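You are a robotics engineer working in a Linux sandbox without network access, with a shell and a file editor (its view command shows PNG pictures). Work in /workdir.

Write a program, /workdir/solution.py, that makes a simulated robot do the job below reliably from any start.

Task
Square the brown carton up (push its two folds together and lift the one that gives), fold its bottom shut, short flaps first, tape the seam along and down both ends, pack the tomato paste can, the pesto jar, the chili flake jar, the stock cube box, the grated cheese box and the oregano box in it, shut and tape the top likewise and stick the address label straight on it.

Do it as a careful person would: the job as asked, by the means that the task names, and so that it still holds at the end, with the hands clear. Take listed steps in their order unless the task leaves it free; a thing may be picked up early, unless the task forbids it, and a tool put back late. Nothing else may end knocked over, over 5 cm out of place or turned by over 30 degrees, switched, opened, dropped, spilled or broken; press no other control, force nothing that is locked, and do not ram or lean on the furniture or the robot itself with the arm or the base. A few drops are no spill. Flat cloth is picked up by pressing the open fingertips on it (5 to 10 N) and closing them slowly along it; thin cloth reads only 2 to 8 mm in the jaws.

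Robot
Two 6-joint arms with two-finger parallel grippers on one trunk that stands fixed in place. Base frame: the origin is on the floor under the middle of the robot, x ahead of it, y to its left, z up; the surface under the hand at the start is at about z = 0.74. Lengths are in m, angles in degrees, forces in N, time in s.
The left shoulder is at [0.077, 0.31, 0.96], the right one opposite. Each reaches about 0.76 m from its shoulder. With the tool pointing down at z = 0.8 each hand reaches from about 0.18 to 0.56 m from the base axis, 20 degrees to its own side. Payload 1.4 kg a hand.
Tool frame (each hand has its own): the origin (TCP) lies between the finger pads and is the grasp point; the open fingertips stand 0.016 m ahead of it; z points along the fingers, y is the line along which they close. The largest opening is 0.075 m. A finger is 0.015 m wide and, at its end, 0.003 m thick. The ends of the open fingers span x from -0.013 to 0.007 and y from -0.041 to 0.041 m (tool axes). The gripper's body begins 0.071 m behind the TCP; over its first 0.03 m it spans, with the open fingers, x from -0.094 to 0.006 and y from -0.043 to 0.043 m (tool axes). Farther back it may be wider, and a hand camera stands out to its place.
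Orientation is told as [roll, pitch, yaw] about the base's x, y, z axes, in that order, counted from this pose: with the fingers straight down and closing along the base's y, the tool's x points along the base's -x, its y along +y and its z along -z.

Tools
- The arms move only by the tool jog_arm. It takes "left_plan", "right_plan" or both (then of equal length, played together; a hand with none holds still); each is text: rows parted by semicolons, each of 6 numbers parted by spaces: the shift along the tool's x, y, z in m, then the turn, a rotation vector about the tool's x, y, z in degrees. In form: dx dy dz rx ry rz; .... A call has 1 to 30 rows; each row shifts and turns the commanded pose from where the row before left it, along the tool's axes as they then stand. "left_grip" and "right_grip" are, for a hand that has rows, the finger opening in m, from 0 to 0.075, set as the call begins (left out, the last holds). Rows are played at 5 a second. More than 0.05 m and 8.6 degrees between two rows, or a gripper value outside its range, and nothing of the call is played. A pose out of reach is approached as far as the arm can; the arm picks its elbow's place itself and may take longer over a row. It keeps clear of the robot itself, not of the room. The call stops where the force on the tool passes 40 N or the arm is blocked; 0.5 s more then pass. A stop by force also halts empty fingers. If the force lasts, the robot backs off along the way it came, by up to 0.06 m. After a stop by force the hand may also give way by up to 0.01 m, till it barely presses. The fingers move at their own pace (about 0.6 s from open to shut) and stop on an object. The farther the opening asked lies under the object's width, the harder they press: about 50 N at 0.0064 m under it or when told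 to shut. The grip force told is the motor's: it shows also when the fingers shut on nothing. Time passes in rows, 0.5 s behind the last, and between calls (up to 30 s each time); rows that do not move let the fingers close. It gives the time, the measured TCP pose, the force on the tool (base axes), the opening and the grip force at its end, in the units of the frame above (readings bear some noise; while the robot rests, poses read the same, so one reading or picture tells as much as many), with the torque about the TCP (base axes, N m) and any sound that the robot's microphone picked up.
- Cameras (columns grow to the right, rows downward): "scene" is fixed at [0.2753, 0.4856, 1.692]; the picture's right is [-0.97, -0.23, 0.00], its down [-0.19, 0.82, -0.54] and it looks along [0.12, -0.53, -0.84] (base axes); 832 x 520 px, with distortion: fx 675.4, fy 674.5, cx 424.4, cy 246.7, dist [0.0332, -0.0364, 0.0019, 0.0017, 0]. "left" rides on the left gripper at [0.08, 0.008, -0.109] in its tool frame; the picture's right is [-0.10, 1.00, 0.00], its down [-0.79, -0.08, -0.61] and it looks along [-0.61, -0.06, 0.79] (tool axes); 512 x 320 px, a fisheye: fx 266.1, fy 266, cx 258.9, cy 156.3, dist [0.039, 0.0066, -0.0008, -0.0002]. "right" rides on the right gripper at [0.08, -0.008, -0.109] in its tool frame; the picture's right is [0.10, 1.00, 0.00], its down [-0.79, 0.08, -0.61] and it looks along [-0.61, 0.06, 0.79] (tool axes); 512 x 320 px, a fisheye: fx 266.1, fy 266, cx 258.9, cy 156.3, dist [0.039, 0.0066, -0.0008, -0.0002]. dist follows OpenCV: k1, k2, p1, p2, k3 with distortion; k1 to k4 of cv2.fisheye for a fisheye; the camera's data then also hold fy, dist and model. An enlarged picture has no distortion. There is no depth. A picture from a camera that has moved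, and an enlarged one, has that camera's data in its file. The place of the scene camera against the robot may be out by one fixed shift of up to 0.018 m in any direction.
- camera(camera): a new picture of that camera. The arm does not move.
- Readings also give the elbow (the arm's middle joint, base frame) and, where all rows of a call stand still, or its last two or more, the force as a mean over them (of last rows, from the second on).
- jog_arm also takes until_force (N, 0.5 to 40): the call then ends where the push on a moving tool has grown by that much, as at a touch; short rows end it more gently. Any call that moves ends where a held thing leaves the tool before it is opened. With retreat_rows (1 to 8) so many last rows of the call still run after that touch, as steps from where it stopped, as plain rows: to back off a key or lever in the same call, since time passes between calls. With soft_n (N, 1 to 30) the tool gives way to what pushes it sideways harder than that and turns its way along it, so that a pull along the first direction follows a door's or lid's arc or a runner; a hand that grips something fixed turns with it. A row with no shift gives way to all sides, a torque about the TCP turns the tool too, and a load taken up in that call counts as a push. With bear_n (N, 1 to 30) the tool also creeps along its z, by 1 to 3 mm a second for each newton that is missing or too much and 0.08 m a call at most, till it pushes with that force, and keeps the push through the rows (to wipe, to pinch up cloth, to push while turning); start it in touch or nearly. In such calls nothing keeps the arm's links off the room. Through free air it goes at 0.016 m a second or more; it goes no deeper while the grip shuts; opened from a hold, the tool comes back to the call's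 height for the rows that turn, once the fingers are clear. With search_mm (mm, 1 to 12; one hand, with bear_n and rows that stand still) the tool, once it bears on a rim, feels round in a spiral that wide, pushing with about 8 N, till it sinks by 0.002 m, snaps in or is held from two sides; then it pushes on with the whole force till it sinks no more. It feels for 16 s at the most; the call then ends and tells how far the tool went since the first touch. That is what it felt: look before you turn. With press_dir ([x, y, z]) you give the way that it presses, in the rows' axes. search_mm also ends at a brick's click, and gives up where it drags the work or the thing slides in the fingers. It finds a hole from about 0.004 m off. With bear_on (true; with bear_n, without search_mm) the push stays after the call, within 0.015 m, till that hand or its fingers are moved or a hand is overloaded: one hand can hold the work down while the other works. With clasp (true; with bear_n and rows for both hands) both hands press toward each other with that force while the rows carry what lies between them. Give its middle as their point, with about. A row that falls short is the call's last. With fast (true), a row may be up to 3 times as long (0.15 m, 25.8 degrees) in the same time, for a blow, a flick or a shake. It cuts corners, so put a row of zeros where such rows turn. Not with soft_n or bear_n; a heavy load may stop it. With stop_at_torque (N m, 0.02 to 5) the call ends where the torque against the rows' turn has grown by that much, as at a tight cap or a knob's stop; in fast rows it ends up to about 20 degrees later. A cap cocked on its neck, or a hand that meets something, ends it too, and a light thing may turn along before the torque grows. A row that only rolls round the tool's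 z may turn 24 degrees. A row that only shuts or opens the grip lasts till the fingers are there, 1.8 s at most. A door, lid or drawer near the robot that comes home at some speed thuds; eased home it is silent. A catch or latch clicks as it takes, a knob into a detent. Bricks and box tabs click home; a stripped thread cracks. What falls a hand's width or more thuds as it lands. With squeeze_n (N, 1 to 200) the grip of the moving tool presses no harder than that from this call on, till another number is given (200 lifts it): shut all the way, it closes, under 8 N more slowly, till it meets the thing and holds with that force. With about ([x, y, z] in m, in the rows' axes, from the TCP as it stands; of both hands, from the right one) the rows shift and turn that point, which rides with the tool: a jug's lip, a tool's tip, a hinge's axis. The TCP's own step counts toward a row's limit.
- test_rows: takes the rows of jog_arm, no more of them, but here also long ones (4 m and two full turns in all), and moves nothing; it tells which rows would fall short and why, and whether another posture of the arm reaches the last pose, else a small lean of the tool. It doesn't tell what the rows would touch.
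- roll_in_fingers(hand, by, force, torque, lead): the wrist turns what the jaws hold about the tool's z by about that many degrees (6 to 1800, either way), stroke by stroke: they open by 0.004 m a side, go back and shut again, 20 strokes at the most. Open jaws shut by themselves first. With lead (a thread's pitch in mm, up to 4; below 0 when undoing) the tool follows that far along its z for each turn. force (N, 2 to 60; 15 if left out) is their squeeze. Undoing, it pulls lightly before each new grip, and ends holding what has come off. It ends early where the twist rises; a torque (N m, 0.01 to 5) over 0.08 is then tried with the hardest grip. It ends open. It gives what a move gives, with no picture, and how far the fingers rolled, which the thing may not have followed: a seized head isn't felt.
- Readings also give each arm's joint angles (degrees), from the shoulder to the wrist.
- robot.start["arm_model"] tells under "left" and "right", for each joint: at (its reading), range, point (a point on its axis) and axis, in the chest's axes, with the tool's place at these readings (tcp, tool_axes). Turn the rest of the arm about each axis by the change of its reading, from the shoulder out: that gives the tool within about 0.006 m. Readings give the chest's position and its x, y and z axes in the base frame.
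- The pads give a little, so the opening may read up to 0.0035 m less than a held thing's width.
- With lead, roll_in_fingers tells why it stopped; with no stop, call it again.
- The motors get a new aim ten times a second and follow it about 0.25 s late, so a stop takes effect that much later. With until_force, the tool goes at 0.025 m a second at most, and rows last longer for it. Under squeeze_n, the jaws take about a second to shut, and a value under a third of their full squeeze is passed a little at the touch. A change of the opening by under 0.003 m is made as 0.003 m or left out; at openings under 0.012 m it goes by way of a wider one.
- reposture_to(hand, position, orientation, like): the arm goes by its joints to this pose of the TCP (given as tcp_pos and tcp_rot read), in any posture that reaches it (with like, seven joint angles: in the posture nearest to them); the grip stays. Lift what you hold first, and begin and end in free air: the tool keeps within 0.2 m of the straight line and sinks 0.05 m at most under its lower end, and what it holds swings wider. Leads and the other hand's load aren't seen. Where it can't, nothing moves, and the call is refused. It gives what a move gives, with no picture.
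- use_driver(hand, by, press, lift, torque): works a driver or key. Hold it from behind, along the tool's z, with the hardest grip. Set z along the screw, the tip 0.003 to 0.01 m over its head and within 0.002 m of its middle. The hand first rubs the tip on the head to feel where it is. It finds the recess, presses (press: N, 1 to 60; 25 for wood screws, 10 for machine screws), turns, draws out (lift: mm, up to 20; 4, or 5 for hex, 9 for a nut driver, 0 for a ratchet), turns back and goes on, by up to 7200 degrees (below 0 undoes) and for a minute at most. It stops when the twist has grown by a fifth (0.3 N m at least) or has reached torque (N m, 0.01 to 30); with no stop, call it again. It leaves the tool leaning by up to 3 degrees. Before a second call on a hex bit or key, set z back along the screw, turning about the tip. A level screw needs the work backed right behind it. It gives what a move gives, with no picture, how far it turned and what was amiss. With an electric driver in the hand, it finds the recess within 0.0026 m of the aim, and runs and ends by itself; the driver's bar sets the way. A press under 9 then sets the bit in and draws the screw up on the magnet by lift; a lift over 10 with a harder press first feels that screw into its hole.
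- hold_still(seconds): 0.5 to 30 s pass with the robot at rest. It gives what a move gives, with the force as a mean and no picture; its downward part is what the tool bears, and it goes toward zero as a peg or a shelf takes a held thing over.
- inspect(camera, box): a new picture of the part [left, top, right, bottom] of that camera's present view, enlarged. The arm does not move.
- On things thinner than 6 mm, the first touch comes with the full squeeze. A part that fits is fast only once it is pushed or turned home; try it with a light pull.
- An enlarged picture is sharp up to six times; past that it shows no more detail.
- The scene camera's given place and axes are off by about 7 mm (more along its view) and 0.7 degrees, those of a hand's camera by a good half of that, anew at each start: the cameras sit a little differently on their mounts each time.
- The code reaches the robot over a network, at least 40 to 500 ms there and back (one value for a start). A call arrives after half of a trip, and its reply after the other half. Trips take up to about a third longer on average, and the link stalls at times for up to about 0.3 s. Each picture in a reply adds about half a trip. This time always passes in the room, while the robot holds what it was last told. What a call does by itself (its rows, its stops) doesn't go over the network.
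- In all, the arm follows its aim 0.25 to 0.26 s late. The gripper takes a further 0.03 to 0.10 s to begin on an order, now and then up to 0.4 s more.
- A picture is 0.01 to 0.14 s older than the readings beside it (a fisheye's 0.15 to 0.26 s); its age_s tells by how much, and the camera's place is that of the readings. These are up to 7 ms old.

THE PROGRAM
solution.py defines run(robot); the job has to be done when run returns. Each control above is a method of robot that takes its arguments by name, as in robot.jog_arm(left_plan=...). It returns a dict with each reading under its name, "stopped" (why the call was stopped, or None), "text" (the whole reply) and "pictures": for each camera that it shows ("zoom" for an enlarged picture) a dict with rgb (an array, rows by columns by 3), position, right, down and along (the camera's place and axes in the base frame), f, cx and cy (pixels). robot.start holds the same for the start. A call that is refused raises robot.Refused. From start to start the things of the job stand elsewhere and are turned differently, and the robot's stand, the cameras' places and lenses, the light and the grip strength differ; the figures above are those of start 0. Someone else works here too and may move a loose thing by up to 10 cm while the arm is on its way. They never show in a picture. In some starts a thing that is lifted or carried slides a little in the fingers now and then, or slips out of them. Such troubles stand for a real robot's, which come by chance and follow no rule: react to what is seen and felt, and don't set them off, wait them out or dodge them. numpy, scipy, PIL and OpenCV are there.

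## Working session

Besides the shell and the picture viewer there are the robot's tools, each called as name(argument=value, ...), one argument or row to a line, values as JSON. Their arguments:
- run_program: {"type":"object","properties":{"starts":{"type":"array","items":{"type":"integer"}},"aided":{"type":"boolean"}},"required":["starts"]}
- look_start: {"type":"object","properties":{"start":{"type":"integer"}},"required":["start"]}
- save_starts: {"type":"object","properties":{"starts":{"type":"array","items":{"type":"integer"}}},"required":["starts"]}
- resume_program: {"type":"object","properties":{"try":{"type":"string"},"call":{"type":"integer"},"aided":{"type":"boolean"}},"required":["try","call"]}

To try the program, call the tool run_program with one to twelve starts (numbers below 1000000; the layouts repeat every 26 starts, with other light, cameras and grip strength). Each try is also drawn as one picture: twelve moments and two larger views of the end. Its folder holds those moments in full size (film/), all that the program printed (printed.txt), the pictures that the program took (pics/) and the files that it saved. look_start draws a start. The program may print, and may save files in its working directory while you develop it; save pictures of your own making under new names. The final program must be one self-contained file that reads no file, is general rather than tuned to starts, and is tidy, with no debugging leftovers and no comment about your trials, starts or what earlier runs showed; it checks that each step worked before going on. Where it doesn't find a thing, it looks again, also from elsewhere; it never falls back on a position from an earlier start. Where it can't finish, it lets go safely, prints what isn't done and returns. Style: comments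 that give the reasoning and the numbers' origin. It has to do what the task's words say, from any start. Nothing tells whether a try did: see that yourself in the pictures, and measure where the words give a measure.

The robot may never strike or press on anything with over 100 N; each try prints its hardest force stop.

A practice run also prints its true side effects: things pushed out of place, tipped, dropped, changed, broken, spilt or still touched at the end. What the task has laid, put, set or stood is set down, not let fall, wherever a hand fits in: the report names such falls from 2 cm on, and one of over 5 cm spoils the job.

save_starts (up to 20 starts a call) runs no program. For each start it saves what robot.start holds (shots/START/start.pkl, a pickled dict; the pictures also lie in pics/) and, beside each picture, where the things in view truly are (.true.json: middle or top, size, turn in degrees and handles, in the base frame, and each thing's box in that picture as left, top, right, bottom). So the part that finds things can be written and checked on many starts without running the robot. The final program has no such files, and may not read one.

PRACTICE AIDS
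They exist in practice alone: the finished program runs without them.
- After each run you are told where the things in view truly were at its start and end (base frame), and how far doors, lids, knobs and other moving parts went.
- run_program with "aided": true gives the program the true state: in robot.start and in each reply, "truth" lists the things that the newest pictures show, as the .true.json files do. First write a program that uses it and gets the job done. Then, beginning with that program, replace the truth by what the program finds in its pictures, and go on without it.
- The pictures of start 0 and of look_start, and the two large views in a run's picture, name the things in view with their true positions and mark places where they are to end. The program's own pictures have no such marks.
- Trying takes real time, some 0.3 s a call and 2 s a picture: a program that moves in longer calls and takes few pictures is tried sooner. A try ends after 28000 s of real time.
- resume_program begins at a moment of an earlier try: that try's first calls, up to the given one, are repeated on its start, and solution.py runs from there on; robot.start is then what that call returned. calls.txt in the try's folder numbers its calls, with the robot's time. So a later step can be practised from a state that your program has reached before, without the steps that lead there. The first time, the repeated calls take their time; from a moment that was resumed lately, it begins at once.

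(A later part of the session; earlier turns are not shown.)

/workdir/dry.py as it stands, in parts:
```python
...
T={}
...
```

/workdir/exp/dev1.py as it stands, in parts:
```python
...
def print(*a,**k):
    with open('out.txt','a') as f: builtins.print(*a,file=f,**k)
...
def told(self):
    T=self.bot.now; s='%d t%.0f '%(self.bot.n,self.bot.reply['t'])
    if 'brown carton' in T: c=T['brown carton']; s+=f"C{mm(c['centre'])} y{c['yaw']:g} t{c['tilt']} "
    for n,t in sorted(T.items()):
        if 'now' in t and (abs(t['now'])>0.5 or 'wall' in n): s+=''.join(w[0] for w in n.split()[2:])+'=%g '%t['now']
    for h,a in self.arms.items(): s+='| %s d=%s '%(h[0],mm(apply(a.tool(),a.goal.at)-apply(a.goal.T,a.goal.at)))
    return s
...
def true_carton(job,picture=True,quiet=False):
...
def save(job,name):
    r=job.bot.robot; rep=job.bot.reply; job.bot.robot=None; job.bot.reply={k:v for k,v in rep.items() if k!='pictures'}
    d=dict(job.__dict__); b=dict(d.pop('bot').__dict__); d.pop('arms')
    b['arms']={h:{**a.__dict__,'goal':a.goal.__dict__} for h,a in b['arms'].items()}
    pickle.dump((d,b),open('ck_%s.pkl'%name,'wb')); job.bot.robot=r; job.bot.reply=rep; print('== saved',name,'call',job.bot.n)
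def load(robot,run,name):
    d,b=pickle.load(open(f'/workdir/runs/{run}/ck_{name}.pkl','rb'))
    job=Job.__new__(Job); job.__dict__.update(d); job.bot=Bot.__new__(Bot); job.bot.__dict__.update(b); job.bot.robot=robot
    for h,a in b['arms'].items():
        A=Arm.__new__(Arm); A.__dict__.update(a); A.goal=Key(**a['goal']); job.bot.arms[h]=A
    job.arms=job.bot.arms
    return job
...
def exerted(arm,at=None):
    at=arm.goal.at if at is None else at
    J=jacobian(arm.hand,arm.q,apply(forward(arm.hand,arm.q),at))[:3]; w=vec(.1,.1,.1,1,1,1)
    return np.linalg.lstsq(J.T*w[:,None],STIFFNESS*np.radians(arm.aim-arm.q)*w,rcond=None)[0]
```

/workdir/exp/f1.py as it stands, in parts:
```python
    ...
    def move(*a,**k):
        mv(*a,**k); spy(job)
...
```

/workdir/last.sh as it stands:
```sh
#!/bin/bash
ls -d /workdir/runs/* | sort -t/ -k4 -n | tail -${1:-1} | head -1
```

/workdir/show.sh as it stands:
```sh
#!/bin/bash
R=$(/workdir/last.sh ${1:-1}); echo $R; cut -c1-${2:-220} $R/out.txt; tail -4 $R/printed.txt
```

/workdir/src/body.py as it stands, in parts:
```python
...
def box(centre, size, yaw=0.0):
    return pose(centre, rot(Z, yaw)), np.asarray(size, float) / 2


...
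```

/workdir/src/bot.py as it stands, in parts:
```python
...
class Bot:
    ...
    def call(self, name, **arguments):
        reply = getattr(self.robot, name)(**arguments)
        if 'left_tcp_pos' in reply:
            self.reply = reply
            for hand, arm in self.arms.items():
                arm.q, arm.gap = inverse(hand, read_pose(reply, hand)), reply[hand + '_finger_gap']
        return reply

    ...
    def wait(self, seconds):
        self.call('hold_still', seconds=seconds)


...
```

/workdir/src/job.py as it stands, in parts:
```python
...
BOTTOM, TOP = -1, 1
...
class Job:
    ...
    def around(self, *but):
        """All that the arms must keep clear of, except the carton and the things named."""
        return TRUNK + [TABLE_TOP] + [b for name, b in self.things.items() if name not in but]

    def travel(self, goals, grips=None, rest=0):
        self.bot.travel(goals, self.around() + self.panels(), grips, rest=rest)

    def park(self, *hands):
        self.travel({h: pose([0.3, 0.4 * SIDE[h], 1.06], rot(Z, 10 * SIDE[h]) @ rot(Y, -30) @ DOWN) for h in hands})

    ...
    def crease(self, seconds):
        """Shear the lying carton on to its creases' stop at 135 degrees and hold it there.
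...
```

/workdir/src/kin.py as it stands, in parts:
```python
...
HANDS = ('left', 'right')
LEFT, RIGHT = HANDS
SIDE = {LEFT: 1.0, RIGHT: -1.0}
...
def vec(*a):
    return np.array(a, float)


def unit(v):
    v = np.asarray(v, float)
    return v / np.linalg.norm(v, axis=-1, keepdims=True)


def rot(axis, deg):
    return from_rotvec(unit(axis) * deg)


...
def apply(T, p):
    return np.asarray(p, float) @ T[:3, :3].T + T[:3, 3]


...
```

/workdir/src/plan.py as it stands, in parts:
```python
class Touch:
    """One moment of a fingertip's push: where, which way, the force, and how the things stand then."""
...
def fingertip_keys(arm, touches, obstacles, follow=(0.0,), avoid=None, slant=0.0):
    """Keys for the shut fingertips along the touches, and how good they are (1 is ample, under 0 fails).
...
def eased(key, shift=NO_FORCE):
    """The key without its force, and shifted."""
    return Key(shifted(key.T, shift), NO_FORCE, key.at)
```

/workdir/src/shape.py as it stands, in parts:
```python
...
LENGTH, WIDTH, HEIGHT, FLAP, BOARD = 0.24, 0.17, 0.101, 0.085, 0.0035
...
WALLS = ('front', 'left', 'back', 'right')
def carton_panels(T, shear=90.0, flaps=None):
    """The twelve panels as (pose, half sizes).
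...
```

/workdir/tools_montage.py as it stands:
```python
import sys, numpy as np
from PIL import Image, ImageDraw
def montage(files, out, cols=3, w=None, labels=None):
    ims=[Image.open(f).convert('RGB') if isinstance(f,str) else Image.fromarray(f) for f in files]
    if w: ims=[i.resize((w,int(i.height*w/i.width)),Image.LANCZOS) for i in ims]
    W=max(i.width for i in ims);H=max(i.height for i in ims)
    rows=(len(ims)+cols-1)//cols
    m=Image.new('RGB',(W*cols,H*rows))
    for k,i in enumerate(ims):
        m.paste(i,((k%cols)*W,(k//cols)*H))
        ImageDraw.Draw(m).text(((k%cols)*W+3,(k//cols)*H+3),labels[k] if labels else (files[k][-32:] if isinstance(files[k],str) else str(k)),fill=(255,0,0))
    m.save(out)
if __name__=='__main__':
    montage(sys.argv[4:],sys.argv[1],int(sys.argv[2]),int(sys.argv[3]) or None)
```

```bash
cd /workdir; ls runs/047_start7 runs/047_start7/pics runs/047_start7/film; cat src/cam.py src/see.py src/fit.py dry.py mk.sh dev.py
```

```text
runs/047_start7:
calls.txt
ck_up.pkl
film
film.png
out.txt
pics
printed.txt
solution.py

runs/047_start7/film:
00_103s.png
01_104s.png
02_104s.png
03_112s.png
04_112s.png
05_119s.png
06_119s.png
07_126s.png
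08_126s.png
09_129s.png
10_129s.png
11_129s.png

runs/047_start7/pics:
067_scene.json
067_scene.png
082_scene.json
082_scene.png


class View:
    """One picture with its camera model; T is the camera's pose (right, down, along) in the base frame."""

    def __init__(self, pic):
        self.rgb = np.ascontiguousarray(pic['rgb'])
        self.smooth = cv2.GaussianBlur(self.rgb.astype(np.float32), (0, 0), 0.7)
        self.h, self.w = self.rgb.shape[:2]
        U, _, Vt = np.linalg.svd(np.column_stack([pic['right'], pic['down'], pic['along']]))
        self.T = pose(pic['position'], U @ Vt)
        self.f = vec(pic['f'], pic.get('fy', pic['f']))
        self.c = vec(pic['cx'], pic['cy'])
        self.hidden = np.zeros((self.h, self.w), np.uint8)
        self.model = pic.get('model')
        self.dist = np.asarray(pic.get('dist', np.zeros(5)), float)

    def _distort(self, xy):
        if self.model != 'radial':
            return xy
        k1, k2, p1, p2, k3 = self.dist
        x, y = xy[..., 0], xy[..., 1]
        r2 = np.minimum(x * x + y * y, 1.2)
        k = 1 + r2 * (k1 + r2 * (k2 + r2 * k3))
        return np.stack([x * k + 2 * p1 * x * y + p2 * (r2 + 2 * x * x),
                         y * k + p1 * (r2 + 2 * y * y) + 2 * p2 * x * y], -1)

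    def _bend(self, angle):
        a2 = angle * angle
        k = self.dist
        return 1 + a2 * (k[0] + a2 * (k[1] + a2 * (k[2] + a2 * k[3])))

    def project(self, points, T=None):
        p = apply(inv(self.T if T is None else T), points)
        if self.model == 'fisheye':
            r = np.maximum(np.hypot(p[..., 0], p[..., 1]), 1e-9)
            angle = np.minimum(np.arctan2(r, p[..., 2]), 1.8)
            xy = p[..., :2] * (angle * self._bend(angle) / r)[..., None]
        else:
            xy = self._distort(p[..., :2] / np.maximum(p[..., 2:], 1e-3))
        return xy * self.f + self.c

    def rays(self, pixels, T=None):
        seen = (np.asarray(pixels, float) - self.c) / self.f
        if self.model == 'fisheye':
            r = np.maximum(np.linalg.norm(seen, axis=-1), 1e-9)
            angle = r
            for _ in range(8):
                angle = r / self._bend(angle)
            d = np.concatenate([seen * (np.sin(angle) / r)[..., None], np.cos(angle)[..., None]], -1)
        else:
            xy = seen
            for _ in range(8):
                xy = xy + seen - self._distort(xy)
            d = unit(np.concatenate([xy, np.ones_like(xy[..., :1])], -1))
        return d @ (self.T if T is None else T)[:3, :3].T

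    def on_plane(self, pixels, height):
        d = self.rays(pixels)
        return self.T[:3, 3] + d * ((height - self.T[2, 3]) / d[..., 2])[..., None]

    def inside(self, pixels, border=0):
        u, v = pixels[..., 0], pixels[..., 1]
        return (u >= border) & (v >= border) & (u <= self.w - 1 - border) & (v <= self.h - 1 - border)

    def sample(self, pixels, image=None):
        m = np.asarray(pixels, np.float32)
        return cv2.remap(self.rgb if image is None else image, m[..., 0], m[..., 1], cv2.INTER_LINEAR)

    def hide(self, balls):
        """Mark the pixels that these balls (the robot) may cover."""
        local = apply(inv(self.T), balls[:, :3])
        distance = np.linalg.norm(local, axis=1)
        seen = (local[:, 2] > 0.3 * distance) & (distance > balls[:, 3] + 0.06)
        for p, r, d in zip(self.project(balls[seen, :3]), balls[seen, 3], distance[seen]):
            cv2.circle(self.hidden, (int(p[0]), int(p[1])), int(self.f[0] * (r + 0.007) / d), 1, -1)

    def visible(self, pixels):
        u = np.clip(pixels[..., 0], 0, self.w - 1).astype(int)
        v = np.clip(pixels[..., 1], 0, self.h - 1).astype(int)
        return self.inside(pixels, 2) & (self.hidden[v, u] == 0)


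FLAT = 2.3                          # degrees the flat carton's walls stand open by themselves
APEXES = vec([0.007, -0.039, 0.016], [0.007, 0.039, 0.016])     # the open fingers' corners nearest the camera


def looking(arm, target, direction, distance, roll, above=14.0):
    """Tool pose whose camera sees the target `above` degrees over its axis, clear of the fingers.

    roll turns the picture; at 0 its lower edge is the one away from the robot.
    """
    d = unit(direction)
    down = rot(d, roll) @ unit(X + Z - d * np.dot(X + Z, d))
    R = np.column_stack([np.cross(down, d), down, d]) @ rot(X, -above)
    return pose(np.asarray(target) - distance * d, R) @ inv(arm.mount)


def looks_at(arm, target, obstacles, distances, tilt=40, rolls=150, count=500):
    """Reachable, free poses that see the target from up to `tilt` degrees off the vertical."""
    rng, poses = np.random.default_rng(1), []
    for _ in range(count):
        direction = rot(Z, rng.uniform(0, 360)) @ rot(Y, tilt * math.sqrt(rng.uniform())) @ -Z
        T = looking(arm, target, direction, rng.uniform(*distances), rng.uniform(-rolls, rolls))
        if arm.margin(T) > 5 and clearance(arm.balls(T), obstacles) > 0.035:
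            poses.append(T)
    return poses


def spread_out(hand, poses, count):
    """Those of the poses that differ most in their joint angles, in an order that makes a short way."""
    q = np.array([inverse(hand, T) for T in poses]) * vec(2, 2, 1.5, 1, 1, 0.6)
    chosen = [int(np.argmin(np.linalg.norm(q - np.median(q, 0), axis=1)))]
    while len(chosen) < min(count, len(poses)):
        chosen.append(int(np.argmax(cdist(q, q[chosen]).min(1))))
    order = min(itertools.permutations(chosen), key=lambda o: np.abs(np.diff(q[list(o)], axis=0)).max(1).sum())
    return [poses[i] for i in order]


class Grid:
    """A level raster over the table, on which pictures are laid as if seen from straight above."""

    def __init__(self, low, high, cell):
        self.low, self.cell = np.asarray(low, float), cell
        self.xy = np.stack(np.meshgrid(*(np.arange(a, b, cell) for a, b in zip(low, high)), indexing='ij'), -1)

    def lay(self, view, height):
        """The colours at that height, and where the view shows them."""
        pixels = view.project(np.dstack([self.xy, np.full(self.xy.shape[:2], height)]))
        return view.sample(pixels, view.smooth), view.visible(pixels)

    def match(self, image, template, angles):
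        """Best score and x, y, angle of a template(x, y) laid over the image."""
        half = int(0.26 / self.cell)
        xy = np.stack(np.meshgrid(*[np.arange(-half, half + 1) * self.cell] * 2, indexing='ij'), -1)
        best = (-np.inf, None)
        for angle in angles:
            local = xy @ rot(Z, angle)[:2, :2]
            kernel = template(local[..., 0], local[..., 1]).astype(np.float32)
            score = cv2.filter2D(image.astype(np.float32), -1, kernel / np.abs(kernel).sum(), borderType=cv2.BORDER_CONSTANT)
            i = np.unravel_index(np.argmax(score), score.shape)
            if score[i] > best[0]:
                best = (score[i], vec(*self.xy[i], angle))
        return best


def warmth(colour):
    return np.log((colour[..., 0] + 8) / (colour[..., 2] + 8))


def rectangle(x, y, length, width):
    return (np.abs(x) < length / 2) & (np.abs(y) < width / 2)


def find_flat_carton(views):
    """Rough x, y, angle of the flat carton's front wall: the one big brown rectangle on the table."""
    grid = Grid((0.15, -0.6), (0.8, 0.45), 0.005)
    votes, seen = 0.0, 0.0
    for view in views:
        colour, visible = grid.lay(view, TABLE + 0.008)
        votes, seen = votes + visible * np.where(warmth(colour) > 0.6, 1.0, -1.0), seen + visible
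    size = HEIGHT + 2 * FLAP, LENGTH + WIDTH
    score, (x, y, angle) = grid.match(votes / np.maximum(seen, 1), lambda a, b: 2.0 * rectangle(a, b, *size)
                                      - rectangle(a, b, size[0] + 0.06, size[1] + 0.06), range(-48, 49, 3))
    if score < 0.5:
        raise Trouble('no flat carton in view')
    return vec(*(vec(x, y) + WIDTH / 2 * rot(Z, angle)[:2, 1]), angle)


def fingertips(views, guesses):
    """Pixels of the two open fingertips; they stay dark in all views while the background changes."""
    pale = np.max([v.smooth.max(2) for v in views], 0)
    tips = []
    for u, v in np.rint(guesses).astype(int):
        window = cv2.resize(pale[v - 30:v + 40, u - 34:u + 34], None, fx=4, fy=4)
        level = (np.percentile(window[-60:], 10) + np.median(window[:40])) / 2
        _, parts = cv2.connectedComponents((window < level).astype(np.uint8))
        rows, columns = np.nonzero(parts == np.bincount(parts[-1][parts[-1] > 0]).argmax())
        tips.append((u - 34.4 + columns[rows < rows.min() + 20].mean() / 4, v - 30.5 + rows.min() / 4))
    return np.array(tips)


def calibrate(bot, views, place):
    """Fit both arms' errors and the flat carton's place to the hand cameras' views of its outline.

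    The fingertips, seen in the same views, tie each camera to its fingers.
    """
    own = {h: [v for v in views if v.hand == h] for h in HANDS}
    tips = {h: fingertips(own[h], own[h][0].project(APEXES, bot.arms[h].mount)) for h in HANDS}

    def errors(x):
        return {LEFT: x[3:21], RIGHT: x[21:]}

    def model(x):
        return carton_panels(lying(*x[:3]), FLAT), [bot.arms[v.hand].camera(v.q, errors(x)[v.hand]) for v in views]

    def tip_misfit(x):
        return np.concatenate([(own[h][0].project(APEXES, bot.arms[h].mount @ small_pose(e[12:])) - tips[h]).ravel()
                               for h, e in errors(x).items()]) / 0.7

    # Each view is first placed by itself, for the readings may be six degrees out.
    panels, alone = carton_panels(lying(*place), FLAT), []
    for view in views:
        x, _, share = fit_outline([view], lambda x: (panels, [view.T @ small_pose(x)]), np.zeros(6),
                                  [0.012] * 3 + [3.0] * 3, (45, 20, 10, 5, 3))
        if share[0] > 0.5:
            points = placed(panels, *outline(view, view.T @ small_pose(x), panels, 0.03)[:2])
            alone.append((view, points, view.project(points, view.T @ small_pose(x))))
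    x0, sigma = np.r_[place, ERROR_MEAN, ERROR_MEAN], np.r_[0.03, 0.03, 5.0, ERROR_SPREAD, ERROR_SPREAD]

    def rough_misfit(u):
        x = x0 + sigma * u
        moved = lying(*x[:3]) @ inv(lying(*place))
        return np.concatenate([u, tip_misfit(x)] + [
            (v.project(apply(moved, points), bot.arms[v.hand].camera(v.q, errors(x)[v.hand])) - pixels).ravel() / 5
            for v, points, pixels in alone])

    x = x0 + sigma * least_squares(rough_misfit, np.zeros(len(x0)), loss='soft_l1', max_nfev=12).x
    x, _, shares = fit_outline(views, model, x0, sigma, (8, 4, 3), extra=tip_misfit, start=x)
    if min(np.median([s for s, v in zip(shares, views) if v.hand == h]) for h in HANDS) < 0.5:
        raise Trouble('the views of the flat carton do not fit together')
    for hand, error in errors(x).items():
        arm = bot.arms[hand]
        arm.error = error
        arm.goal = Key(arm.tool())
    for view in views:
        view.T = bot.arms[view.hand].camera(view.q)
    return x[:3]


def card_edge(view, pixels, normals, reach):
    """How much each place along the normals looks like brown card ending in front of something pale."""
    s = np.arange(-reach - 6, reach + 6.01, 0.5)
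    places = pixels[:, None] + s[None, :, None] * normals[:, None]
    colour = np.log(view.sample(places, view.smooth) + 8)
    warm = colour[..., 0] - colour[..., 2]          # card reads 0.8 to 1.0, the table 0.2 to 0.35
    blue = np.exp(colour[..., 2])
    rise = (blue[:, 14:-10] - blue[:, 10:-14]) / blue[:, 16:-8]
    score = np.clip(rise, 0, 1) * (warm[:, :-24] > 0.58) * (warm[:, 18:-6] < 0.55)
    return score * view.visible(places[:, 12:-12])


def fit_outline(views, model, x0, sigma, reaches=(40, 12, 5, 3), edge=card_edge, extra=None, start=None):
    """Fit parameters x so that a model's outline lies on the edges seen.

    model(x) gives the boxes and a camera pose for each view; sigma is how far x may lie from x0;
    extra(x) gives further misfits, in units of their errors.
    Returns x, its covariance and, per view, the share of outline points that found an edge.
    """
    x0, sigma = np.asarray(x0, float), np.asarray(sigma, float)
    x, rng = x0 if start is None else start, np.random.default_rng(0)
    for reach in reaches:
        boxes, cameras = model(x)
        seen = [outline(v, c, boxes) for v, c in zip(views, cameras)]
        if sum(len(s[0]) for s in seen) < 12:
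            return x, np.diag(sigma ** 2), [0.0] * len(views)
        columns = []
        for step in np.diag(sigma * 0.01):
            moved, cameras = model(x + step)
            columns.append(np.concatenate([((v.project(placed(moved, o, p), c) - px) * n).sum(1)
                                           for v, c, (o, p, px, n) in zip(views, cameras, seen)]) * 100)
        J = np.column_stack(columns)
        score = np.vstack([edge(v, s[2], s[3], reach) for v, s in zip(views, seen) if len(s[0])])
        here = (x - x0) / sigma
        if reach > 15:
            x = x + sigma * vote(J, score, here, rng)
            continue
        offset, strength = peaks(score)
        found = strength > 0.12
        move, prior, pull = np.zeros(len(x)), np.eye(len(x)), -here
        if extra:
            misfit = extra(x)
            K = np.column_stack([(extra(x + step) - misfit) * 100 for step in np.diag(sigma * 0.01)])
            prior, pull = prior + K.T @ K, pull - K.T @ misfit
        for scale in (reach / 2, reach / 4, max(reach / 8, 0.5)):
            weight = found / (1 + ((offset - J @ move) / scale) ** 2) ** 2
            # Neighbouring points share their errors, so each counts as if it were good to 2 pixels only.
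            H = J.T @ (J * weight[:, None]) / 4 + prior
            move = np.linalg.solve(H, J.T @ (weight * offset) / 4 + pull)
        x = x + sigma * move
    good = found & (np.abs(offset - J @ move) < 1.5)
    parts = np.split(good, np.cumsum([len(s[0]) for s in seen])[:-1])
    return x, np.linalg.inv(H) * np.outer(sigma, sigma), [p.sum() / max(len(p), 1) for p in parts]


def peaks(score):
    """Place (pixels from the middle) and height of each row's best edge, nearer ones preferred."""
    middle = (score.shape[1] - 1) / 2
    i = np.argmax(score * (1 - 0.4 * np.abs(np.arange(score.shape[1]) - middle) / middle), 1)
    window = np.clip(i[:, None] + np.arange(-3, 4), 0, score.shape[1] - 1)
    near = np.take_along_axis(score, window, 1)
    top = near.max(1)
    weight = np.maximum(near - 0.5 * top[:, None], 0) + 1e-9
    return ((window * weight).sum(1) / weight.sum(1) - middle) / 2, top


def vote(J, score, here, rng):
    """Coarse search: the step (in sigmas) that lays most outline points near an edge."""
    rows = np.arange(len(score))[::max(1, len(score) // 250)]
    middle = (score.shape[1] - 1) // 2
    hit = (score[rows] > 0.12).astype(np.float32)
    tries = rng.normal(size=(3000, J.shape[1])) - here
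    for width, spread in ((14, 0.35), (8, 0.15), (4, 0.06), (2, 0.0)):
        soft = cv2.blur(cv2.dilate(hit, np.ones((1, 2 * width + 1))), (2 * width + 1, 1))
        soft[:, [0, -1]] = 0
        place = np.clip(np.rint(2 * tries @ J[rows].T).astype(int) + middle, 0, 2 * middle)
        merit = soft[np.arange(len(rows)), place].mean(1) - 0.003 * ((tries + here) ** 2).sum(1)
        best = tries[np.argsort(-merit)[:20]]
        tries = np.vstack([best, np.repeat(best, 60, 0) + spread * rng.normal(size=(1200, J.shape[1]))])
    return best[0]
# dry run: ideal robot, no physics, pictures = start pictures; vision stubbed
import os,sys,pickle,builtins,json,time,numpy as np
os.makedirs('/workdir/tmp/dry',exist_ok=True); os.chdir('/workdir/tmp/dry')
if os.path.exists('out.txt'): os.remove('out.txt')
G={}; exec(compile(open('/workdir/solution.py').read(),'/workdir/solution.py','exec'),G)
s=int(sys.argv[1])%26
start=pickle.load(open(f'/workdir/shots/{s}/start.pkl','rb'))
T={}
for c in ('scene','left','right'):
    for t in json.load(open(f'/workdir/shots/{s}/pics/000_{c}.true.json'))['things']: T[t['name']]=t
if 'goods board' not in T:
    p=np.mean([T[n]['centre'] for n in T if n.endswith(('can','jar','box'))],0); T['goods board']=dict(name='goods board',centre=[p[0],p[1],0.744],size=[0.2,0.29,0.009],yaw=90)
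start['truth']=list(T.values())
class R:
    def __getattr__(self,name):
        def f(**k):
            r={'stopped':None,'truth':start['truth'],'pictures':{**start['pictures'],'zoom':start['pictures']['left']}}
            if name=='jog_arm':
                for h in ('left','right'):
                    for row in k.get(h+'_plan','').split(';'):
                        if row:
                            v=np.array(row.split(),float); assert np.linalg.norm(v[:3])<0.05 and np.linalg.norm(v[3:])<8.6
                            self.T[h]=self.T[h]@G['small_pose'](v)
                    if h+'_grip' in k: self.g[h]=k[h+'_grip']
                self.t+=0.5+0.2*max(k.get(h+'_plan','').count(';')+1 for h in self.T)
            if name in('jog_arm','hold_still'):
                r['t']=self.t
                for h in self.T: r.update({h+'_tcp_pos':self.T[h][:3,3],h+'_tcp_rot':G['axes_to_rpy'](self.T[h][:3,:3]),h+'_finger_gap':self.g[h],h+'_wrist_force':[0,0,0],h+'_finger_force':0})
            return r
        return f
robot=R(); robot.start=start; robot.T={h:G['read_pose'](start,h) for h in ('left','right')}; robot.g={h:0.075 for h in robot.T}; robot.t=0
_load=G['load']
def load(rb,run,name):
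    job=_load(rb,run,name); rb.T={h:G['forward'](h,a.aim) for h,a in job.arms.items()}; rb.g={h:a.gap for h,a in job.arms.items()}; start['truth']=list(job.bot.truth.values()); return job
G['load']=load
c=T.get('brown carton')
if c:
    G['calibrate']=lambda b,v,p:np.array([*c['centre'][:2],c['yaw']+90]); G['find_flat_carton']=lambda v:G['calibrate'](0,0,0)
G['spy']=lambda *a:None; G['true_carton']=lambda job,picture=True:None; G['Job'].wall_now=lambda s:90; G['Job'].told=lambda s:'t%.0f'%robot.t
_tool=G['Arm'].tool
G['Arm'].tool=lambda a,q=None,error=None: a.goal.T if q is None and hasattr(a,'goal') else _tool(a,q,error)
G['Arm'].miss=lambda a,key=None: np.zeros(3)
t=time.time(); G['run'](robot); builtins.print('dry ok, robot time %.0f, cpu %.0f'%(robot.t,time.time()-t))
#!/bin/bash
cd /workdir; cat src/{kin,cam,shape,fit,body,bot,see,plan,job}.py "$@" > solution.py
import sys, os, json, pickle, glob
sys.path.insert(0,'/workdir')
exec(open('/workdir/src/kin.py').read()); exec(open('/workdir/src/cam.py').read())
for _f in ('shape','fit','body','bot','see'): exec(open(f'/workdir/src/{_f}.py').read())
from PIL import Image, ImageDraw
from tools_montage import montage
np.set_printoptions(precision=4,suppress=True,linewidth=170)
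def loadview(f):
    d=json.load(open(f[:-4]+'.json')); d['rgb']=np.array(Image.open(f).convert('RGB')); return View(d)
def q6(r,h):
    q=r[h+'_joint angles']; return np.array(q[:2]+q[3:])
def truth0(s):
    T={}
    for c in ('scene','left','right'):
        for t in json.load(open(f'/workdir/shots/{s%26}/pics/000_{c}.true.json'))['things']: T[t['name']]=t
    return T
def last(n=1):
    return sorted(glob.glob('/workdir/runs/*'),key=lambda f:int(os.path.basename(f).split('_')[0]))[-n]

def overlay(V,cam,boxes,scale=1):
    im=cv2.resize(V.rgb,None,fx=scale,fy=scale,interpolation=cv2.INTER_CUBIC).copy()
    o,l,px,n=outline(V,cam,boxes,0.005)
    for p in px: cv2.circle(im,tuple(np.rint((p+0.5)*scale-0.5).astype(int)),1,(0,255,0),-1)
    return im
def sheet(ims,cols,out='/workdir/tmp/m.png'):
    h=max(i.shape[0] for i in ims); w=max(i.shape[1] for i in ims); rows=-(-len(ims)//cols)
    S=np.zeros((rows*h,cols*w,3),np.uint8)
    for k,i in enumerate(ims): S[k//cols*h:k//cols*h+i.shape[0],k%cols*w:k%cols*w+i.shape[1]]=i
    Image.fromarray(S).save(out)
```

View /workdir/runs/047_start7/film.png

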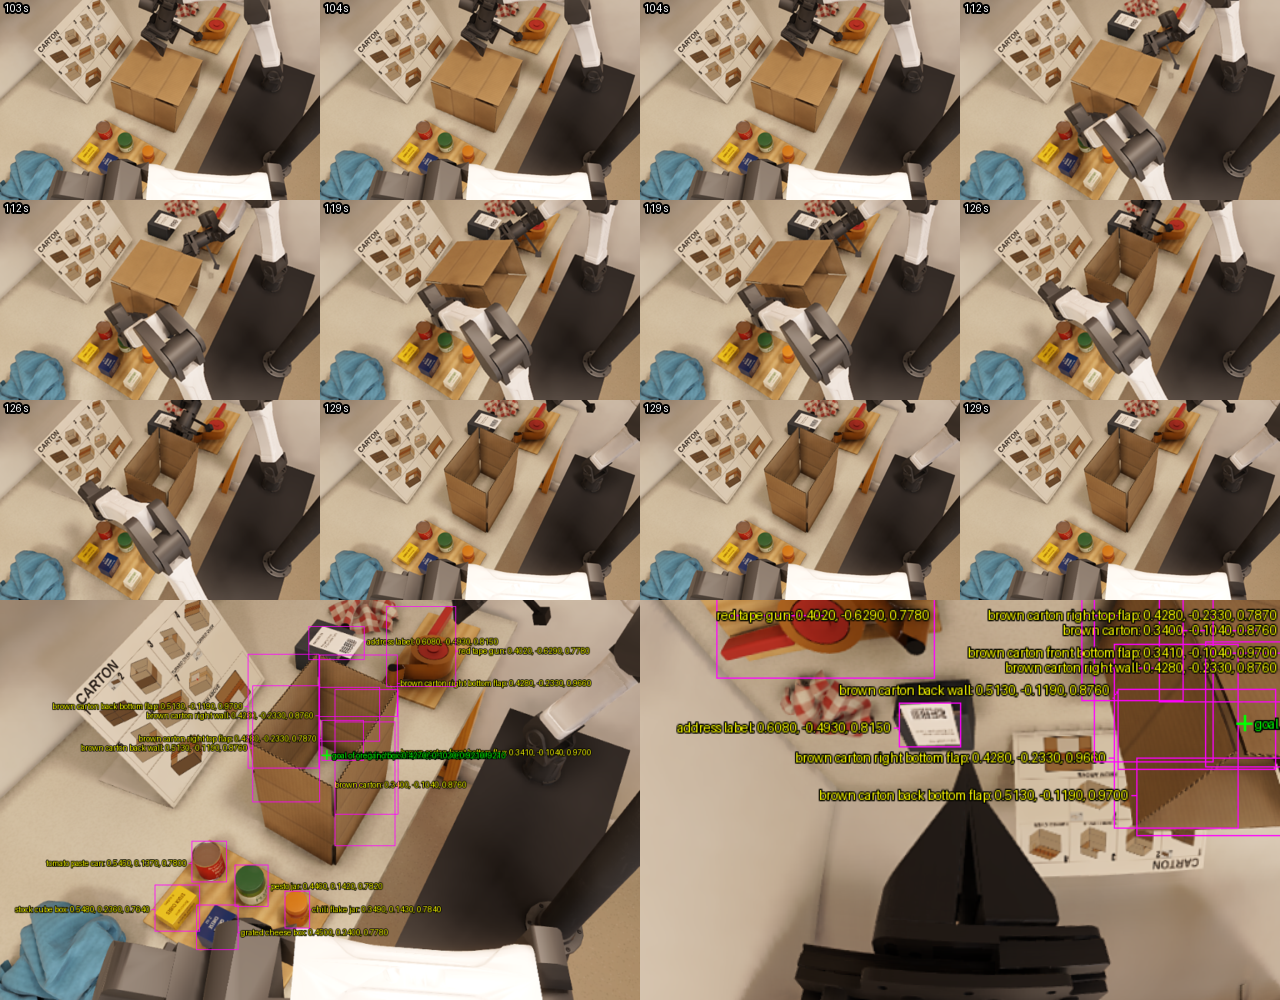

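```bash
cd /workdir; cat >> src/job.py <<'EOF'

    # ---- folding ----

    def flap_touch(self, wall, end, angle, reach, along=0.0, force=0.0):
        """A push on the outside of a flap folded to that angle, `reach` from its crease."""
        boxes = carton_panels(self.carton, self.shear, {**self.flaps, (wall, end): angle})
        F = boxes[3 * WALLS.index(wall) + (3 + end) // 2][0]
        push = end * F[:3, 1]
        return Touch(apply(F, (along, -end * BOARD / 2, reach - FLAP / 2)), push, force * push, boxes,
                     rot(end * F[:3, 0], -angle * end))
EOF
cat > exp/f2.py <<'EOF'
def run(robot):
    job=load(robot,'047_start7','up'); bot=job.bot
    angles=list(range(0,136,9))
    keys={}
    for h in HANDS:
        wall='left' if (job.carton[1,0]>0)==(h==LEFT) else 'right'
        t=[job.flap_touch(wall,BOTTOM,a,0.06,0,1.0 if a else 0) for a in angles]
        print(t[0].push,t[10].push,t[10].turn@t[0].push)
        wallbox=box(job.carton[:3,3]+vec(0,-SIDE[h]*0.3,0.2),(1,0.58,0.8))
        keys[h],m=fingertip_keys(job.arms[h],t,job.around()+[wallbox],(0,0.3,0.6)); print(h,m,keys[h][0].T[:3,2],keys[h][-1].T[:3,2])
    job.travel({h:eased(keys[h][0],-0.02*unit(keys[h][1].force)).T for h in HANDS},{h:0 for h in HANDS})
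    for i in range(0,len(angles),3):
        bot.move({h:keys[h][i:i+3] for h in HANDS}); bot.call('camera',camera='scene'); print(angles[i:i+3][-1],job.told(),[exerted(a).round(1) for a in job.arms.values()])
    bot.wait(9); bot.call('camera',camera='scene'); print(job.told())
    bot.move({h:[eased(k) for k in keys[h][-1:5:-1]] for h in HANDS})
    bot.call('camera',camera='scene'); print(job.told())
    job.park(LEFT,RIGHT); true_carton(job)
    save(job,'short')
    for i in range(3):
        bot.wait(10); bot.call('camera',camera='scene'); print(job.told())
EOF
./mk.sh exp/dev1.py exp/f2.py; python3 dry.py 7; cat tmp/dry/out.txt
```

```text
dry ok, robot time 16, cpu 5
[-0.086 -0.996 -0.001] [-0.     0.001 -1.   ] [ 0.    -0.001  1.   ]
left -0.3968265926565032 [ 0.181 -0.758 -0.627] [ 0.181 -0.758 -0.627]
[0.086 0.996 0.001] [-0.     0.001 -1.   ] [ 0.    -0.001  1.   ]
right -0.3800512707042758 [ 0.186  0.737 -0.65 ] [ 0.186  0.737 -0.65 ]
18 t4 [array([-0.,  0.,  0.]), array([-0., -0.,  0.])]
45 t6 [array([-0.,  0.,  0.]), array([-0., -0.,  0.])]
72 t7 [array([ 0., -0., -0.]), array([-0., -0.,  0.])]
99 t8 [array([ 0., -0., -0.]), array([-0., -0.,  0.])]
126 t9 [array([ 0.,  0., -0.]), array([-0., -0.,  0.])]
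135 t9 [array([ 0., -0., -0.]), array([-0., -0.,  0.])]
t9
t12
== saved short call 79
t16
t16
t16
```

```bash
cd /workdir; sed -i 's/rot(end \* F\[:3, 0\], -angle \* end))/rot(F[:3, 0], -angle * end))/' src/job.py; ./mk.sh exp/dev1.py exp/f2.py; python3 dry.py 7; cat tmp/dry/out.txt
```

```text
dry ok, robot time 14, cpu 5
[-0.086 -0.996 -0.001] [-0.     0.001 -1.   ] [-0.     0.001 -1.   ]
left 0.6573721499131472 [ 0.342 -0.837 -0.427] [ 0.382 -0.369 -0.847]
[0.086 0.996 0.001] [-0.     0.001 -1.   ] [-0.     0.001 -1.   ]
right 0.8050612736228393 [ 0.47   0.793 -0.387] [ 0.431  0.345 -0.834]
18 t4 [array([-0.,  0.,  0.]), array([-0., -0.,  0.])]
45 t5 [array([-0.,  0.,  0.]), array([ 0.,  0., -0.])]
72 t6 [array([-0.,  0.,  0.]), array([ 0., -0., -0.])]
99 t7 [array([-0.,  0.,  0.]), array([-0., -0.,  0.])]
126 t8 [array([-0.,  0.,  0.]), array([ 0., -0., -0.])]
135 t9 [array([0., 0., 0.]), array([ 0., -0., -0.])]
t9
t11
== saved short call 79
t14
t14
t14
```

resume_program(
  try="runs/047_start7",
  call=61,
  aided=true,
)

```text
start 7: the program ran to its end; ended at 197 s after 25 calls; force stops 0; side effects: none; picture: runs/048_start7/film.png
truly, at the start (base frame, m): brown carton middle [0.451, -0.115, 0.742], turned -85.0 degrees; tomato paste can middle [0.545, 0.136, 0.78], turned 83.0 degrees; brown carton inside top [0.407, -0.119, 0.828], turned -85.0 degrees; pesto jar middle [0.447, 0.14, 0.782], turned 88.0 degrees; chili flake jar middle [0.349, 0.143, 0.784], turned 93.0 degrees; stock cube box middle [0.548, 0.236, 0.764], turned 87.0 degrees; grated cheese box middle [0.45, 0.24, 0.778], turned 92.0 degrees; oregano box middle [0.352, 0.243, 0.774], turned 86.0 degrees; address label middle [0.608, -0.493, 0.815],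 turned -89.0 degrees; brown carton front bottom flap middle [0.357, -0.123, 0.742], turned to 0.0 degrees (shut 90.0, open 0.0); brown carton left bottom flap middle [0.358, -0.088, 0.749], turned to 0.0 degrees (shut 90.0, open 0.0); brown carton back bottom flap middle [0.373, -0.293, 0.752], turned to 0.0 degrees (shut 90.0, open 0.0); brown carton left wall middle [0.448, -0.08, 0.749], turned to 2.0 degrees (shut 90.0, open 0.0); brown carton back wall middle [0.467, -0.284, 0.752], turned to 178.0 degrees (shut 90.0, open 0.0); brown carton left top flap middle [0.537, -0.072, 0.749], turned to 0.0 degrees (shut 90.0, open 0.0); brown carton front top flap middle [0.544, -0.106, 0.742], turned to 0.0 degrees (shut 90.0, open 0.0)
truly, at the end (base frame, m): brown carton middle [0.341, -0.109, 0.876], turned -90.0 degrees; tomato paste can middle [0.545, 0.137, 0.78], turned 83.0 degrees; brown carton inside top [0.428, -0.108, 0.921], turned -90.0 degrees; pesto jar middle [0.446, 0.142, 0.782], turned 88.0 degrees; chili flake jar middle [0.349, 0.143, 0.784], turned 93.0 degrees; stock cube box middle [0.548, 0.236, 0.764], turned 87.0 degrees; grated cheese box middle [0.45, 0.24, 0.778], turned 92.0 degrees; oregano box middle [0.352, 0.243, 0.774], turned 86.0 degrees; address label middle [0.608, -0.493, 0.815], turned -89.0 degrees; brown carton right bottom flap middle [0.43, -0.192, 0.934], turned to 76.2 degrees (shut 90.0, open 0.0); brown carton right wall middle [0.428, -0.234, 0.876], turned to 87.7 degrees (shut 90.0, open 0.0); brown carton front bottom flap middle [0.34, -0.109, 0.97], turned to -1.4 degrees (shut 90.0, open 0.0); brown carton right top flap middle [0.428, -0.234, 0.787], turned to -0.0 degrees (shut 90.0, open 0.0); red tape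 gun middle [0.402, -0.629, 0.778], turned 90.0 degrees; brown carton back bottom flap middle [0.516, -0.115, 0.97], turned to -1.5 degrees (shut 90.0, open 0.0); packing board middle [0.403, -0.628, 0.744], turned -90.0 degrees
truly, parts that move: brown carton front bottom flap turns from 90 (shut) to 0 (open) degrees: 0 at the start, -3.5 to 0.3 on the way, -1.4 at the end; brown carton left bottom flap turns from 90 (shut) to 0 (open) degrees: 0 at the start, 0 to 126.7 on the way, 76.4 at the end; brown carton back bottom flap turns from 90 (shut) to 0 (open) degrees: 0 at the start, -4.4 to 0 on the way, -1.5 at the end; brown carton left wall turns from 90 (shut) to 0 (open) degrees: 2 at the start, 2 to 88.6 on the way, 87.7 at the end; brown carton back wall turns from 90 (shut) to 0 (open) degrees: 178 at the start, 91.4 to 178 on the way, 92.3 at the end; brown carton left top flap turns from 90 (shut) to 0 (open) degrees: 0 at the start, 0 to 0 on the way, 0 at the end; brown carton front top flap turns from 90 (shut) to 0 (open) degrees: 0 at the start, 0 to 0 on the way, 0 at the end; brown carton right wall turns from 90 (shut) to 0 (open) degrees: 86.1 at the start, 84.5 to 88.6 on the way, 87.7 at the end
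```

```bash
cd /workdir; ./show.sh
```

```text
/workdir/runs/048_start7
[-0.086 -0.996 -0.001] [-0.     0.001 -1.   ] [-0.     0.001 -1.   ]
left 0.6573721499131472 [ 0.342 -0.837 -0.427] [ 0.382 -0.369 -0.847]
[0.086 0.996 0.001] [-0.     0.001 -1.   ] [-0.     0.001 -1.   ]
right 0.8050612736228393 [ 0.47   0.793 -0.387] [ 0.431  0.345 -0.834]
18 64 t138 C340,-104,876 y-90 t90 bw=95.5 lbf=13 lw=84.5 rbf=13.4 rw=84.5 | l d=3,4,0 | r d=3,-5,-3  [array([ 0.9, -5.8, -3.5]), array([-0.1,  4. , -1.5])]
45 66 t140 C340,-104,876 y-89 t90 bbf=-1.8 bw=95.5 fbf=-1.4 lbf=36.9 lw=84.5 rbf=39.6 rw=84.5 | l d=6,7,2 | r d=5,-7,-2  [array([ 1.6, -7.8, -6.3]), array([ 0.9,  5.1, -3.3])]
72 68 t142 C343,-107,876 y-90 t90 bbf=-4.4 bw=94.1 fbf=-3.5 lbf=62.7 lw=85.9 rbf=66.3 rw=85.9 | l d=10,4,7 | r d=7,-7,2  [array([ 0.9, -5.8, -7.6]), array([ 1.6,  5.4, -6.2])]
99 70 t143 C342,-109,876 y-90 t90 bbf=-1.5 bw=92.3 fbf=-1.5 lbf=92.2 lw=87.7 rbf=94.9 rw=87.7 | l d=9,1,9 | r d=5,-1,3  [array([ 0.9, -3.8, -7.9]), array([ 0. ,  0.9, -3.3])]
126 72 t145 C341,-109,876 y-90 t90 bbf=-1.5 bw=92.3 fbf=-1.5 lbf=118 lw=87.7 rbf=118.5 rw=87.7 | l d=4,-8,7 | r d=6,4,6  [array([ 0.8,  0.7, -4.6]), array([ 1.1, -0.1, -5.8])]
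135 74 t146 C341,-109,876 y-90 t90 bbf=-1.5 bw=92.3 fbf=-1.5 lbf=126.6 lw=87.7 rbf=125.6 rw=87.7 | l d=4,-8,7 | r d=6,5,6  [array([ 1.3,  0.7, -5. ]), array([ 0.3, -1.4, -4.5])]
76 t156 C341,-109,876 y-90 t90 bw=92.3 fbf=-1.5 lbf=126.7 lw=87.7 rbf=126.2 rw=87.7 | l d=4,-8,7 | r d=5,5,5 
78 t159 C341,-109,876 y-90 t90 bbf=-1.5 bw=92.3 fbf=-1.4 lbf=76.4 lw=87.7 rbf=76.2 rw=87.7 | l d=1,1,0 | r d=1,-2,-3 
true carton 428,-109,877 phi 0.2 moved 1,-5,0 [-0.1  0.  -0.3] res 0.0006 80 t163 C341,-109,876 y-90 t90 bbf=-1.5 fbf=-1.4 rbf=76.2 rw=87.7 | l d=2,1,1 | r d=-1,-1,-2 
== saved short call 80
82 t174 C341,-109,876 y-90 t90 bbf=-1.5 fbf=-1.4 rbf=76.2 rw=87.7 | l d=1,1,2 | r d=-1,-1,-2 
84 t185 C341,-109,876 y-90 t90 bbf=-1.5 fbf=-1.4 rbf=76.2 rw=87.7 | l d=1,1,2 | r d=-1,-1,-2 
86 t196 C341,-109,876 y-90 t90 bbf=-1.5 fbf=-1.4 rbf=76.2 rw=87.7 | l d=1,1,2 | r d=-1,-1,-2 
```

```bash
cd /workdir; for d in runs/02[1-9]* runs/03[0-1]*; do echo $d $(ls $d/pics/*.png 2>/dev/null | wc -l) $(ls $d/pics/*zoom*.png 2>/dev/null | wc -l); done; ls exp; cat exp/e14.py 2>/dev/null | head -70
```

```text
runs/021_start11 2 0
runs/022_start11 4 0
runs/023_start11 7 0
runs/024_start11 1 0
runs/025_start11 2 0
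runs/026_start24 3 0
runs/027_start37 5 0
runs/028_start37 0 0
runs/029_start37 2 0
runs/030_start37 1 0
runs/031_start7 3 0
base0.py
dev1.py
e1.py
e10.py
e11.py
e12.py
e13.py
e14.py
e15.py
e16.py
e17.py
e2.py
e3.py
e4.py
e5.py
e6.py
e7.py
e8.py
e9.py
f1.py
f2.py
steps0.py
def run(robot):
    b=Bot0(robot); L,R='left','right'
    tip=vec(0.005,0,0.016)
    def S(t): print(t,b.n,(q6(b.r,R)-inverse(R,b.cmd[R]))[3:].round(1),b.r['right_wrist_force'],mm(apply(b.meas(R),tip)),ang(b))
    TL=tipT([0.39,0.09,0.752],DOWN,(0,0,0.016))
    b.play({L:b.jpath(L,shifted(TL,0.1*Z))},grip={L:0.075})
    b.play({L:dense(b,L,[shifted(TL,0.01*Z),ff(L,shifted(TL,-0.005*Z),-20*Z)],0.02)}); st(b,L)
    for name,Rm,g in (('vert',DOWN,0),('tilt42',axes(vec(math.sin(math.radians(-20)),0,-1),x=-X),0),('side',rot(X,40)@DOWN,0),('edge',rot(X,40)@rot(Z,-90)@DOWN,0.075)):
        p=vec(0.39,-0.2,0.7535)
        b.play({R:b.jpath(R,tipT(p+0.06*Z,Rm,tip))},grip={R:g})
        b.play({R:dense(b,R,[tipT(p+0.01*Z,Rm,tip)],0.02)}); S(name)
        b.play({R:[ff(R,tipT(p-0.002*Z,Rm,tip),-F*Z,tip) for F in (0,4,8)]}); S('press')
        d=X if name in('side','edge') else Y
        for k in (1,2,3):
            b.play({R:[ff(R,tipT(p-0.002*Z+d*0.005*(3*k-i),Rm,tip),-8*Z,tip) for i in (2,1,0)]}); S('drag%d'%(15*k))
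        b.play({R:dense(b,R,[shifted(b.cmd[R],0.06*Z)])})
    b.save()
```

```bash
cd /workdir; grep -l -i "gun\|ROLLER" exp/*.py; grep -l -i "ROLLER" runs/*/solution.py; ls runs/01[4-9]*/pics runs/02[1-5]*/pics | head -80; cat exp/e13.py
```

```text
exp/base0.py
exp/e10.py
exp/e9.py
runs/015_start24/solution.py
runs/016_start24/solution.py
runs/017_start24/solution.py
runs/018_start24/solution.py
runs/019_start24/solution.py
runs/020_start11/solution.py
runs/021_start11/solution.py
runs/022_start11/solution.py
runs/023_start11/solution.py
runs/024_start11/solution.py
runs/025_start11/solution.py
runs/026_start24/solution.py
runs/027_start37/solution.py
runs/028_start37/solution.py
runs/029_start37/solution.py
runs/030_start37/solution.py
runs/031_start7/solution.py
runs/032_start50/solution.py
runs/032_start7/solution.py
runs/014_start11/pics:
044_scene.json
044_scene.png

runs/015_start24/pics:
000_left.json
000_left.png
000_right.json
000_right.png
000_scene.json
000_scene.png
004_right.json
004_right.png
006_right.json
006_right.png
009_right.json
009_right.png
014_right.json
014_right.png
015_scene.json
015_scene.png
017_left.json
017_left.png

runs/016_start24/pics:
018_scene.json
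018_scene.png
019_zoom.json
019_zoom.png
026_zoom.json
026_zoom.png
033_zoom.json
033_zoom.png
036_zoom.json
036_zoom.png

runs/017_start24/pics:
023_scene.json
023_scene.png
024_zoom.json
024_zoom.png
027_zoom.json
027_zoom.png
031_zoom.json
031_zoom.png
035_zoom.json
035_zoom.png

runs/019_start24/pics:
024_scene.json
024_scene.png
025_zoom.json
025_zoom.png
032_zoom.json
032_zoom.png
039_zoom.json
039_zoom.png
046_zoom.json
046_zoom.png
053_zoom.json
053_zoom.png

runs/021_start11/pics:
044_scene.json
044_scene.png
052_scene.json
052_scene.png

runs/022_start11/pics:
045_scene.json
045_scene.png
053_scene.json
053_scene.png
055_scene.json
055_scene.png
059_scene.json
059_scene.png

runs/023_start11/pics:
045_scene.json
def run(robot):
    b=resume(robot,'029_start37',22); L,R='left','right'
    phi0=-5; Q=rot(Z,phi0); u=Q@Y
    C0=vec(0.457,-0.130,0.828+0.09)+0.0044*u
    tip={L:vec(0.005,0,0.016),R:vec(0.005,0,0.016)}
    def P(h,C,turn,out,F):
        Rm=claspR(h,Q,17+turn,42,1)
        return ff(h,tipT(C+SIDE[h]*u*(0.1235+out),Rm,tip[h]),-SIDE[h]*u*F+Z*0.7,tip[h])
    def S():
        T={t['name']:t for t in b.r['truth']}; w=T.get('brown carton right wall') or T.get('brown carton left wall')
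        print(b.n,b.r['left_wrist_force'],b.r['left_moment'],b.r['right_wrist_force'],b.r['right_moment'],w['now'],w['centre'],w['axis'])
        return w['now']
    t=0
    while t<90:
        n=2 if t<20 else 10
        b.play({h:[P(h,C0+u*0.05*(t+i+1)/90,t+i+1,0,10) for i in range(n)] for h in HANDS}); t+=n
        if S()<80: break
    b.call('camera',camera='scene')
    b.save()
```

```bash
cd /workdir; cat exp/e9.py exp/e10.py; python3 tools_montage.py tmp/m.png 3 600 runs/019_start24/pics/025_zoom.png runs/019_start24/pics/032_zoom.png runs/019_start24/pics/046_zoom.png runs/016_start24/pics/019_zoom.png runs/015_start24/pics/004_right.png runs/015_start24/pics/014_right.png
```

```text
def run(robot):
    b=Bot0(robot); L,R='left','right'
    G=pose([0.337,-0.535,0.772],rot(Z,-90)@DOWN); print(inverse(R,G))
    b.play({R:b.jpath(R,shifted(G,[0,0,0.12]))},grip={R:0.06})
    b.play({R:b.lpath(R,G,step=0.02)}); snap(b,R)
    b.play({R:[G]*5},grip={R:0}); st(b,R); print(b.r['right_finger_gap'],b.r['right_finger_force']); snap(b,R)
    b.play({R:b.lpath(R,shifted(G,[0,0,0.06]),step=0.01)}); st(b,R); print(tru(b,'red tape gun')); snap(b,R)
    b.play({R:b.lpath(R,shifted(G,[0.02,0.05,0.19]),step=0.02)}); st(b,R); print(tru(b,'red tape gun'))
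    T=gunT([0.45,-0.2,0.9],40); print(T,inverse(R,T))
    b.play({R:b.jpath(R,T,ang=5)}); st(b,R); print(tru(b,'red tape gun'), b.r['right_moment']); snap(b,R); snap(b,'scene')
    look(b,L,vec(0.45,-0.15,0.9),(0.25,-1,-0.4),0.35,(0,0,-1)); snap(b,L)
    print(tru(b,'red tape gun'))
    b.save()
def run(robot):
    b=resume(robot,'015_start24',8); L,R='left','right'
    phi=30; t=rot(Z,phi)@Y; p0=vec(0.51,-0.10,0.74+0.014+0.012)
    b.play({L:b.jpath(L,pose([0.3,0.4,1.0],DOWN))})
    b.play({R:b.jpath(R,gff(gunT(p0+0.2*Z,50,phi)),ang=5)}); gst(b); print(tru(b,'red tape gun'))
    b.play({R:dense(b,R,[gff(gunT(p0+0.02*Z,50,phi))],0.03)}); gst(b)
    for a in (33,75,100,125,138):
        b.play({R:dense(b,R,[gff(gunT(p0+0.02*Z,a,phi))],0.03)})
        b.play({R:dense(b,R,[gff(gunT(p0,a,phi),F*-Z) for F in (0,4,8,10,10,10,10,10,10,10,10,10,10)],0.01)}); gst(b); print(tru(b,'red tape gun'))
        b.play({R:dense(b,R,[gff(gunT(p0+0.06*t,a,phi),10*-Z+3*t)],0.005)}); gst(b); print(ang(b))
        b.play({R:dense(b,R,[gff(gunT(p0+0.06*t+0.02*Z,a,phi))],0.02)}); gst(b)
        zoom(b,p0+0.05*t,0.12)
    b.save()
```

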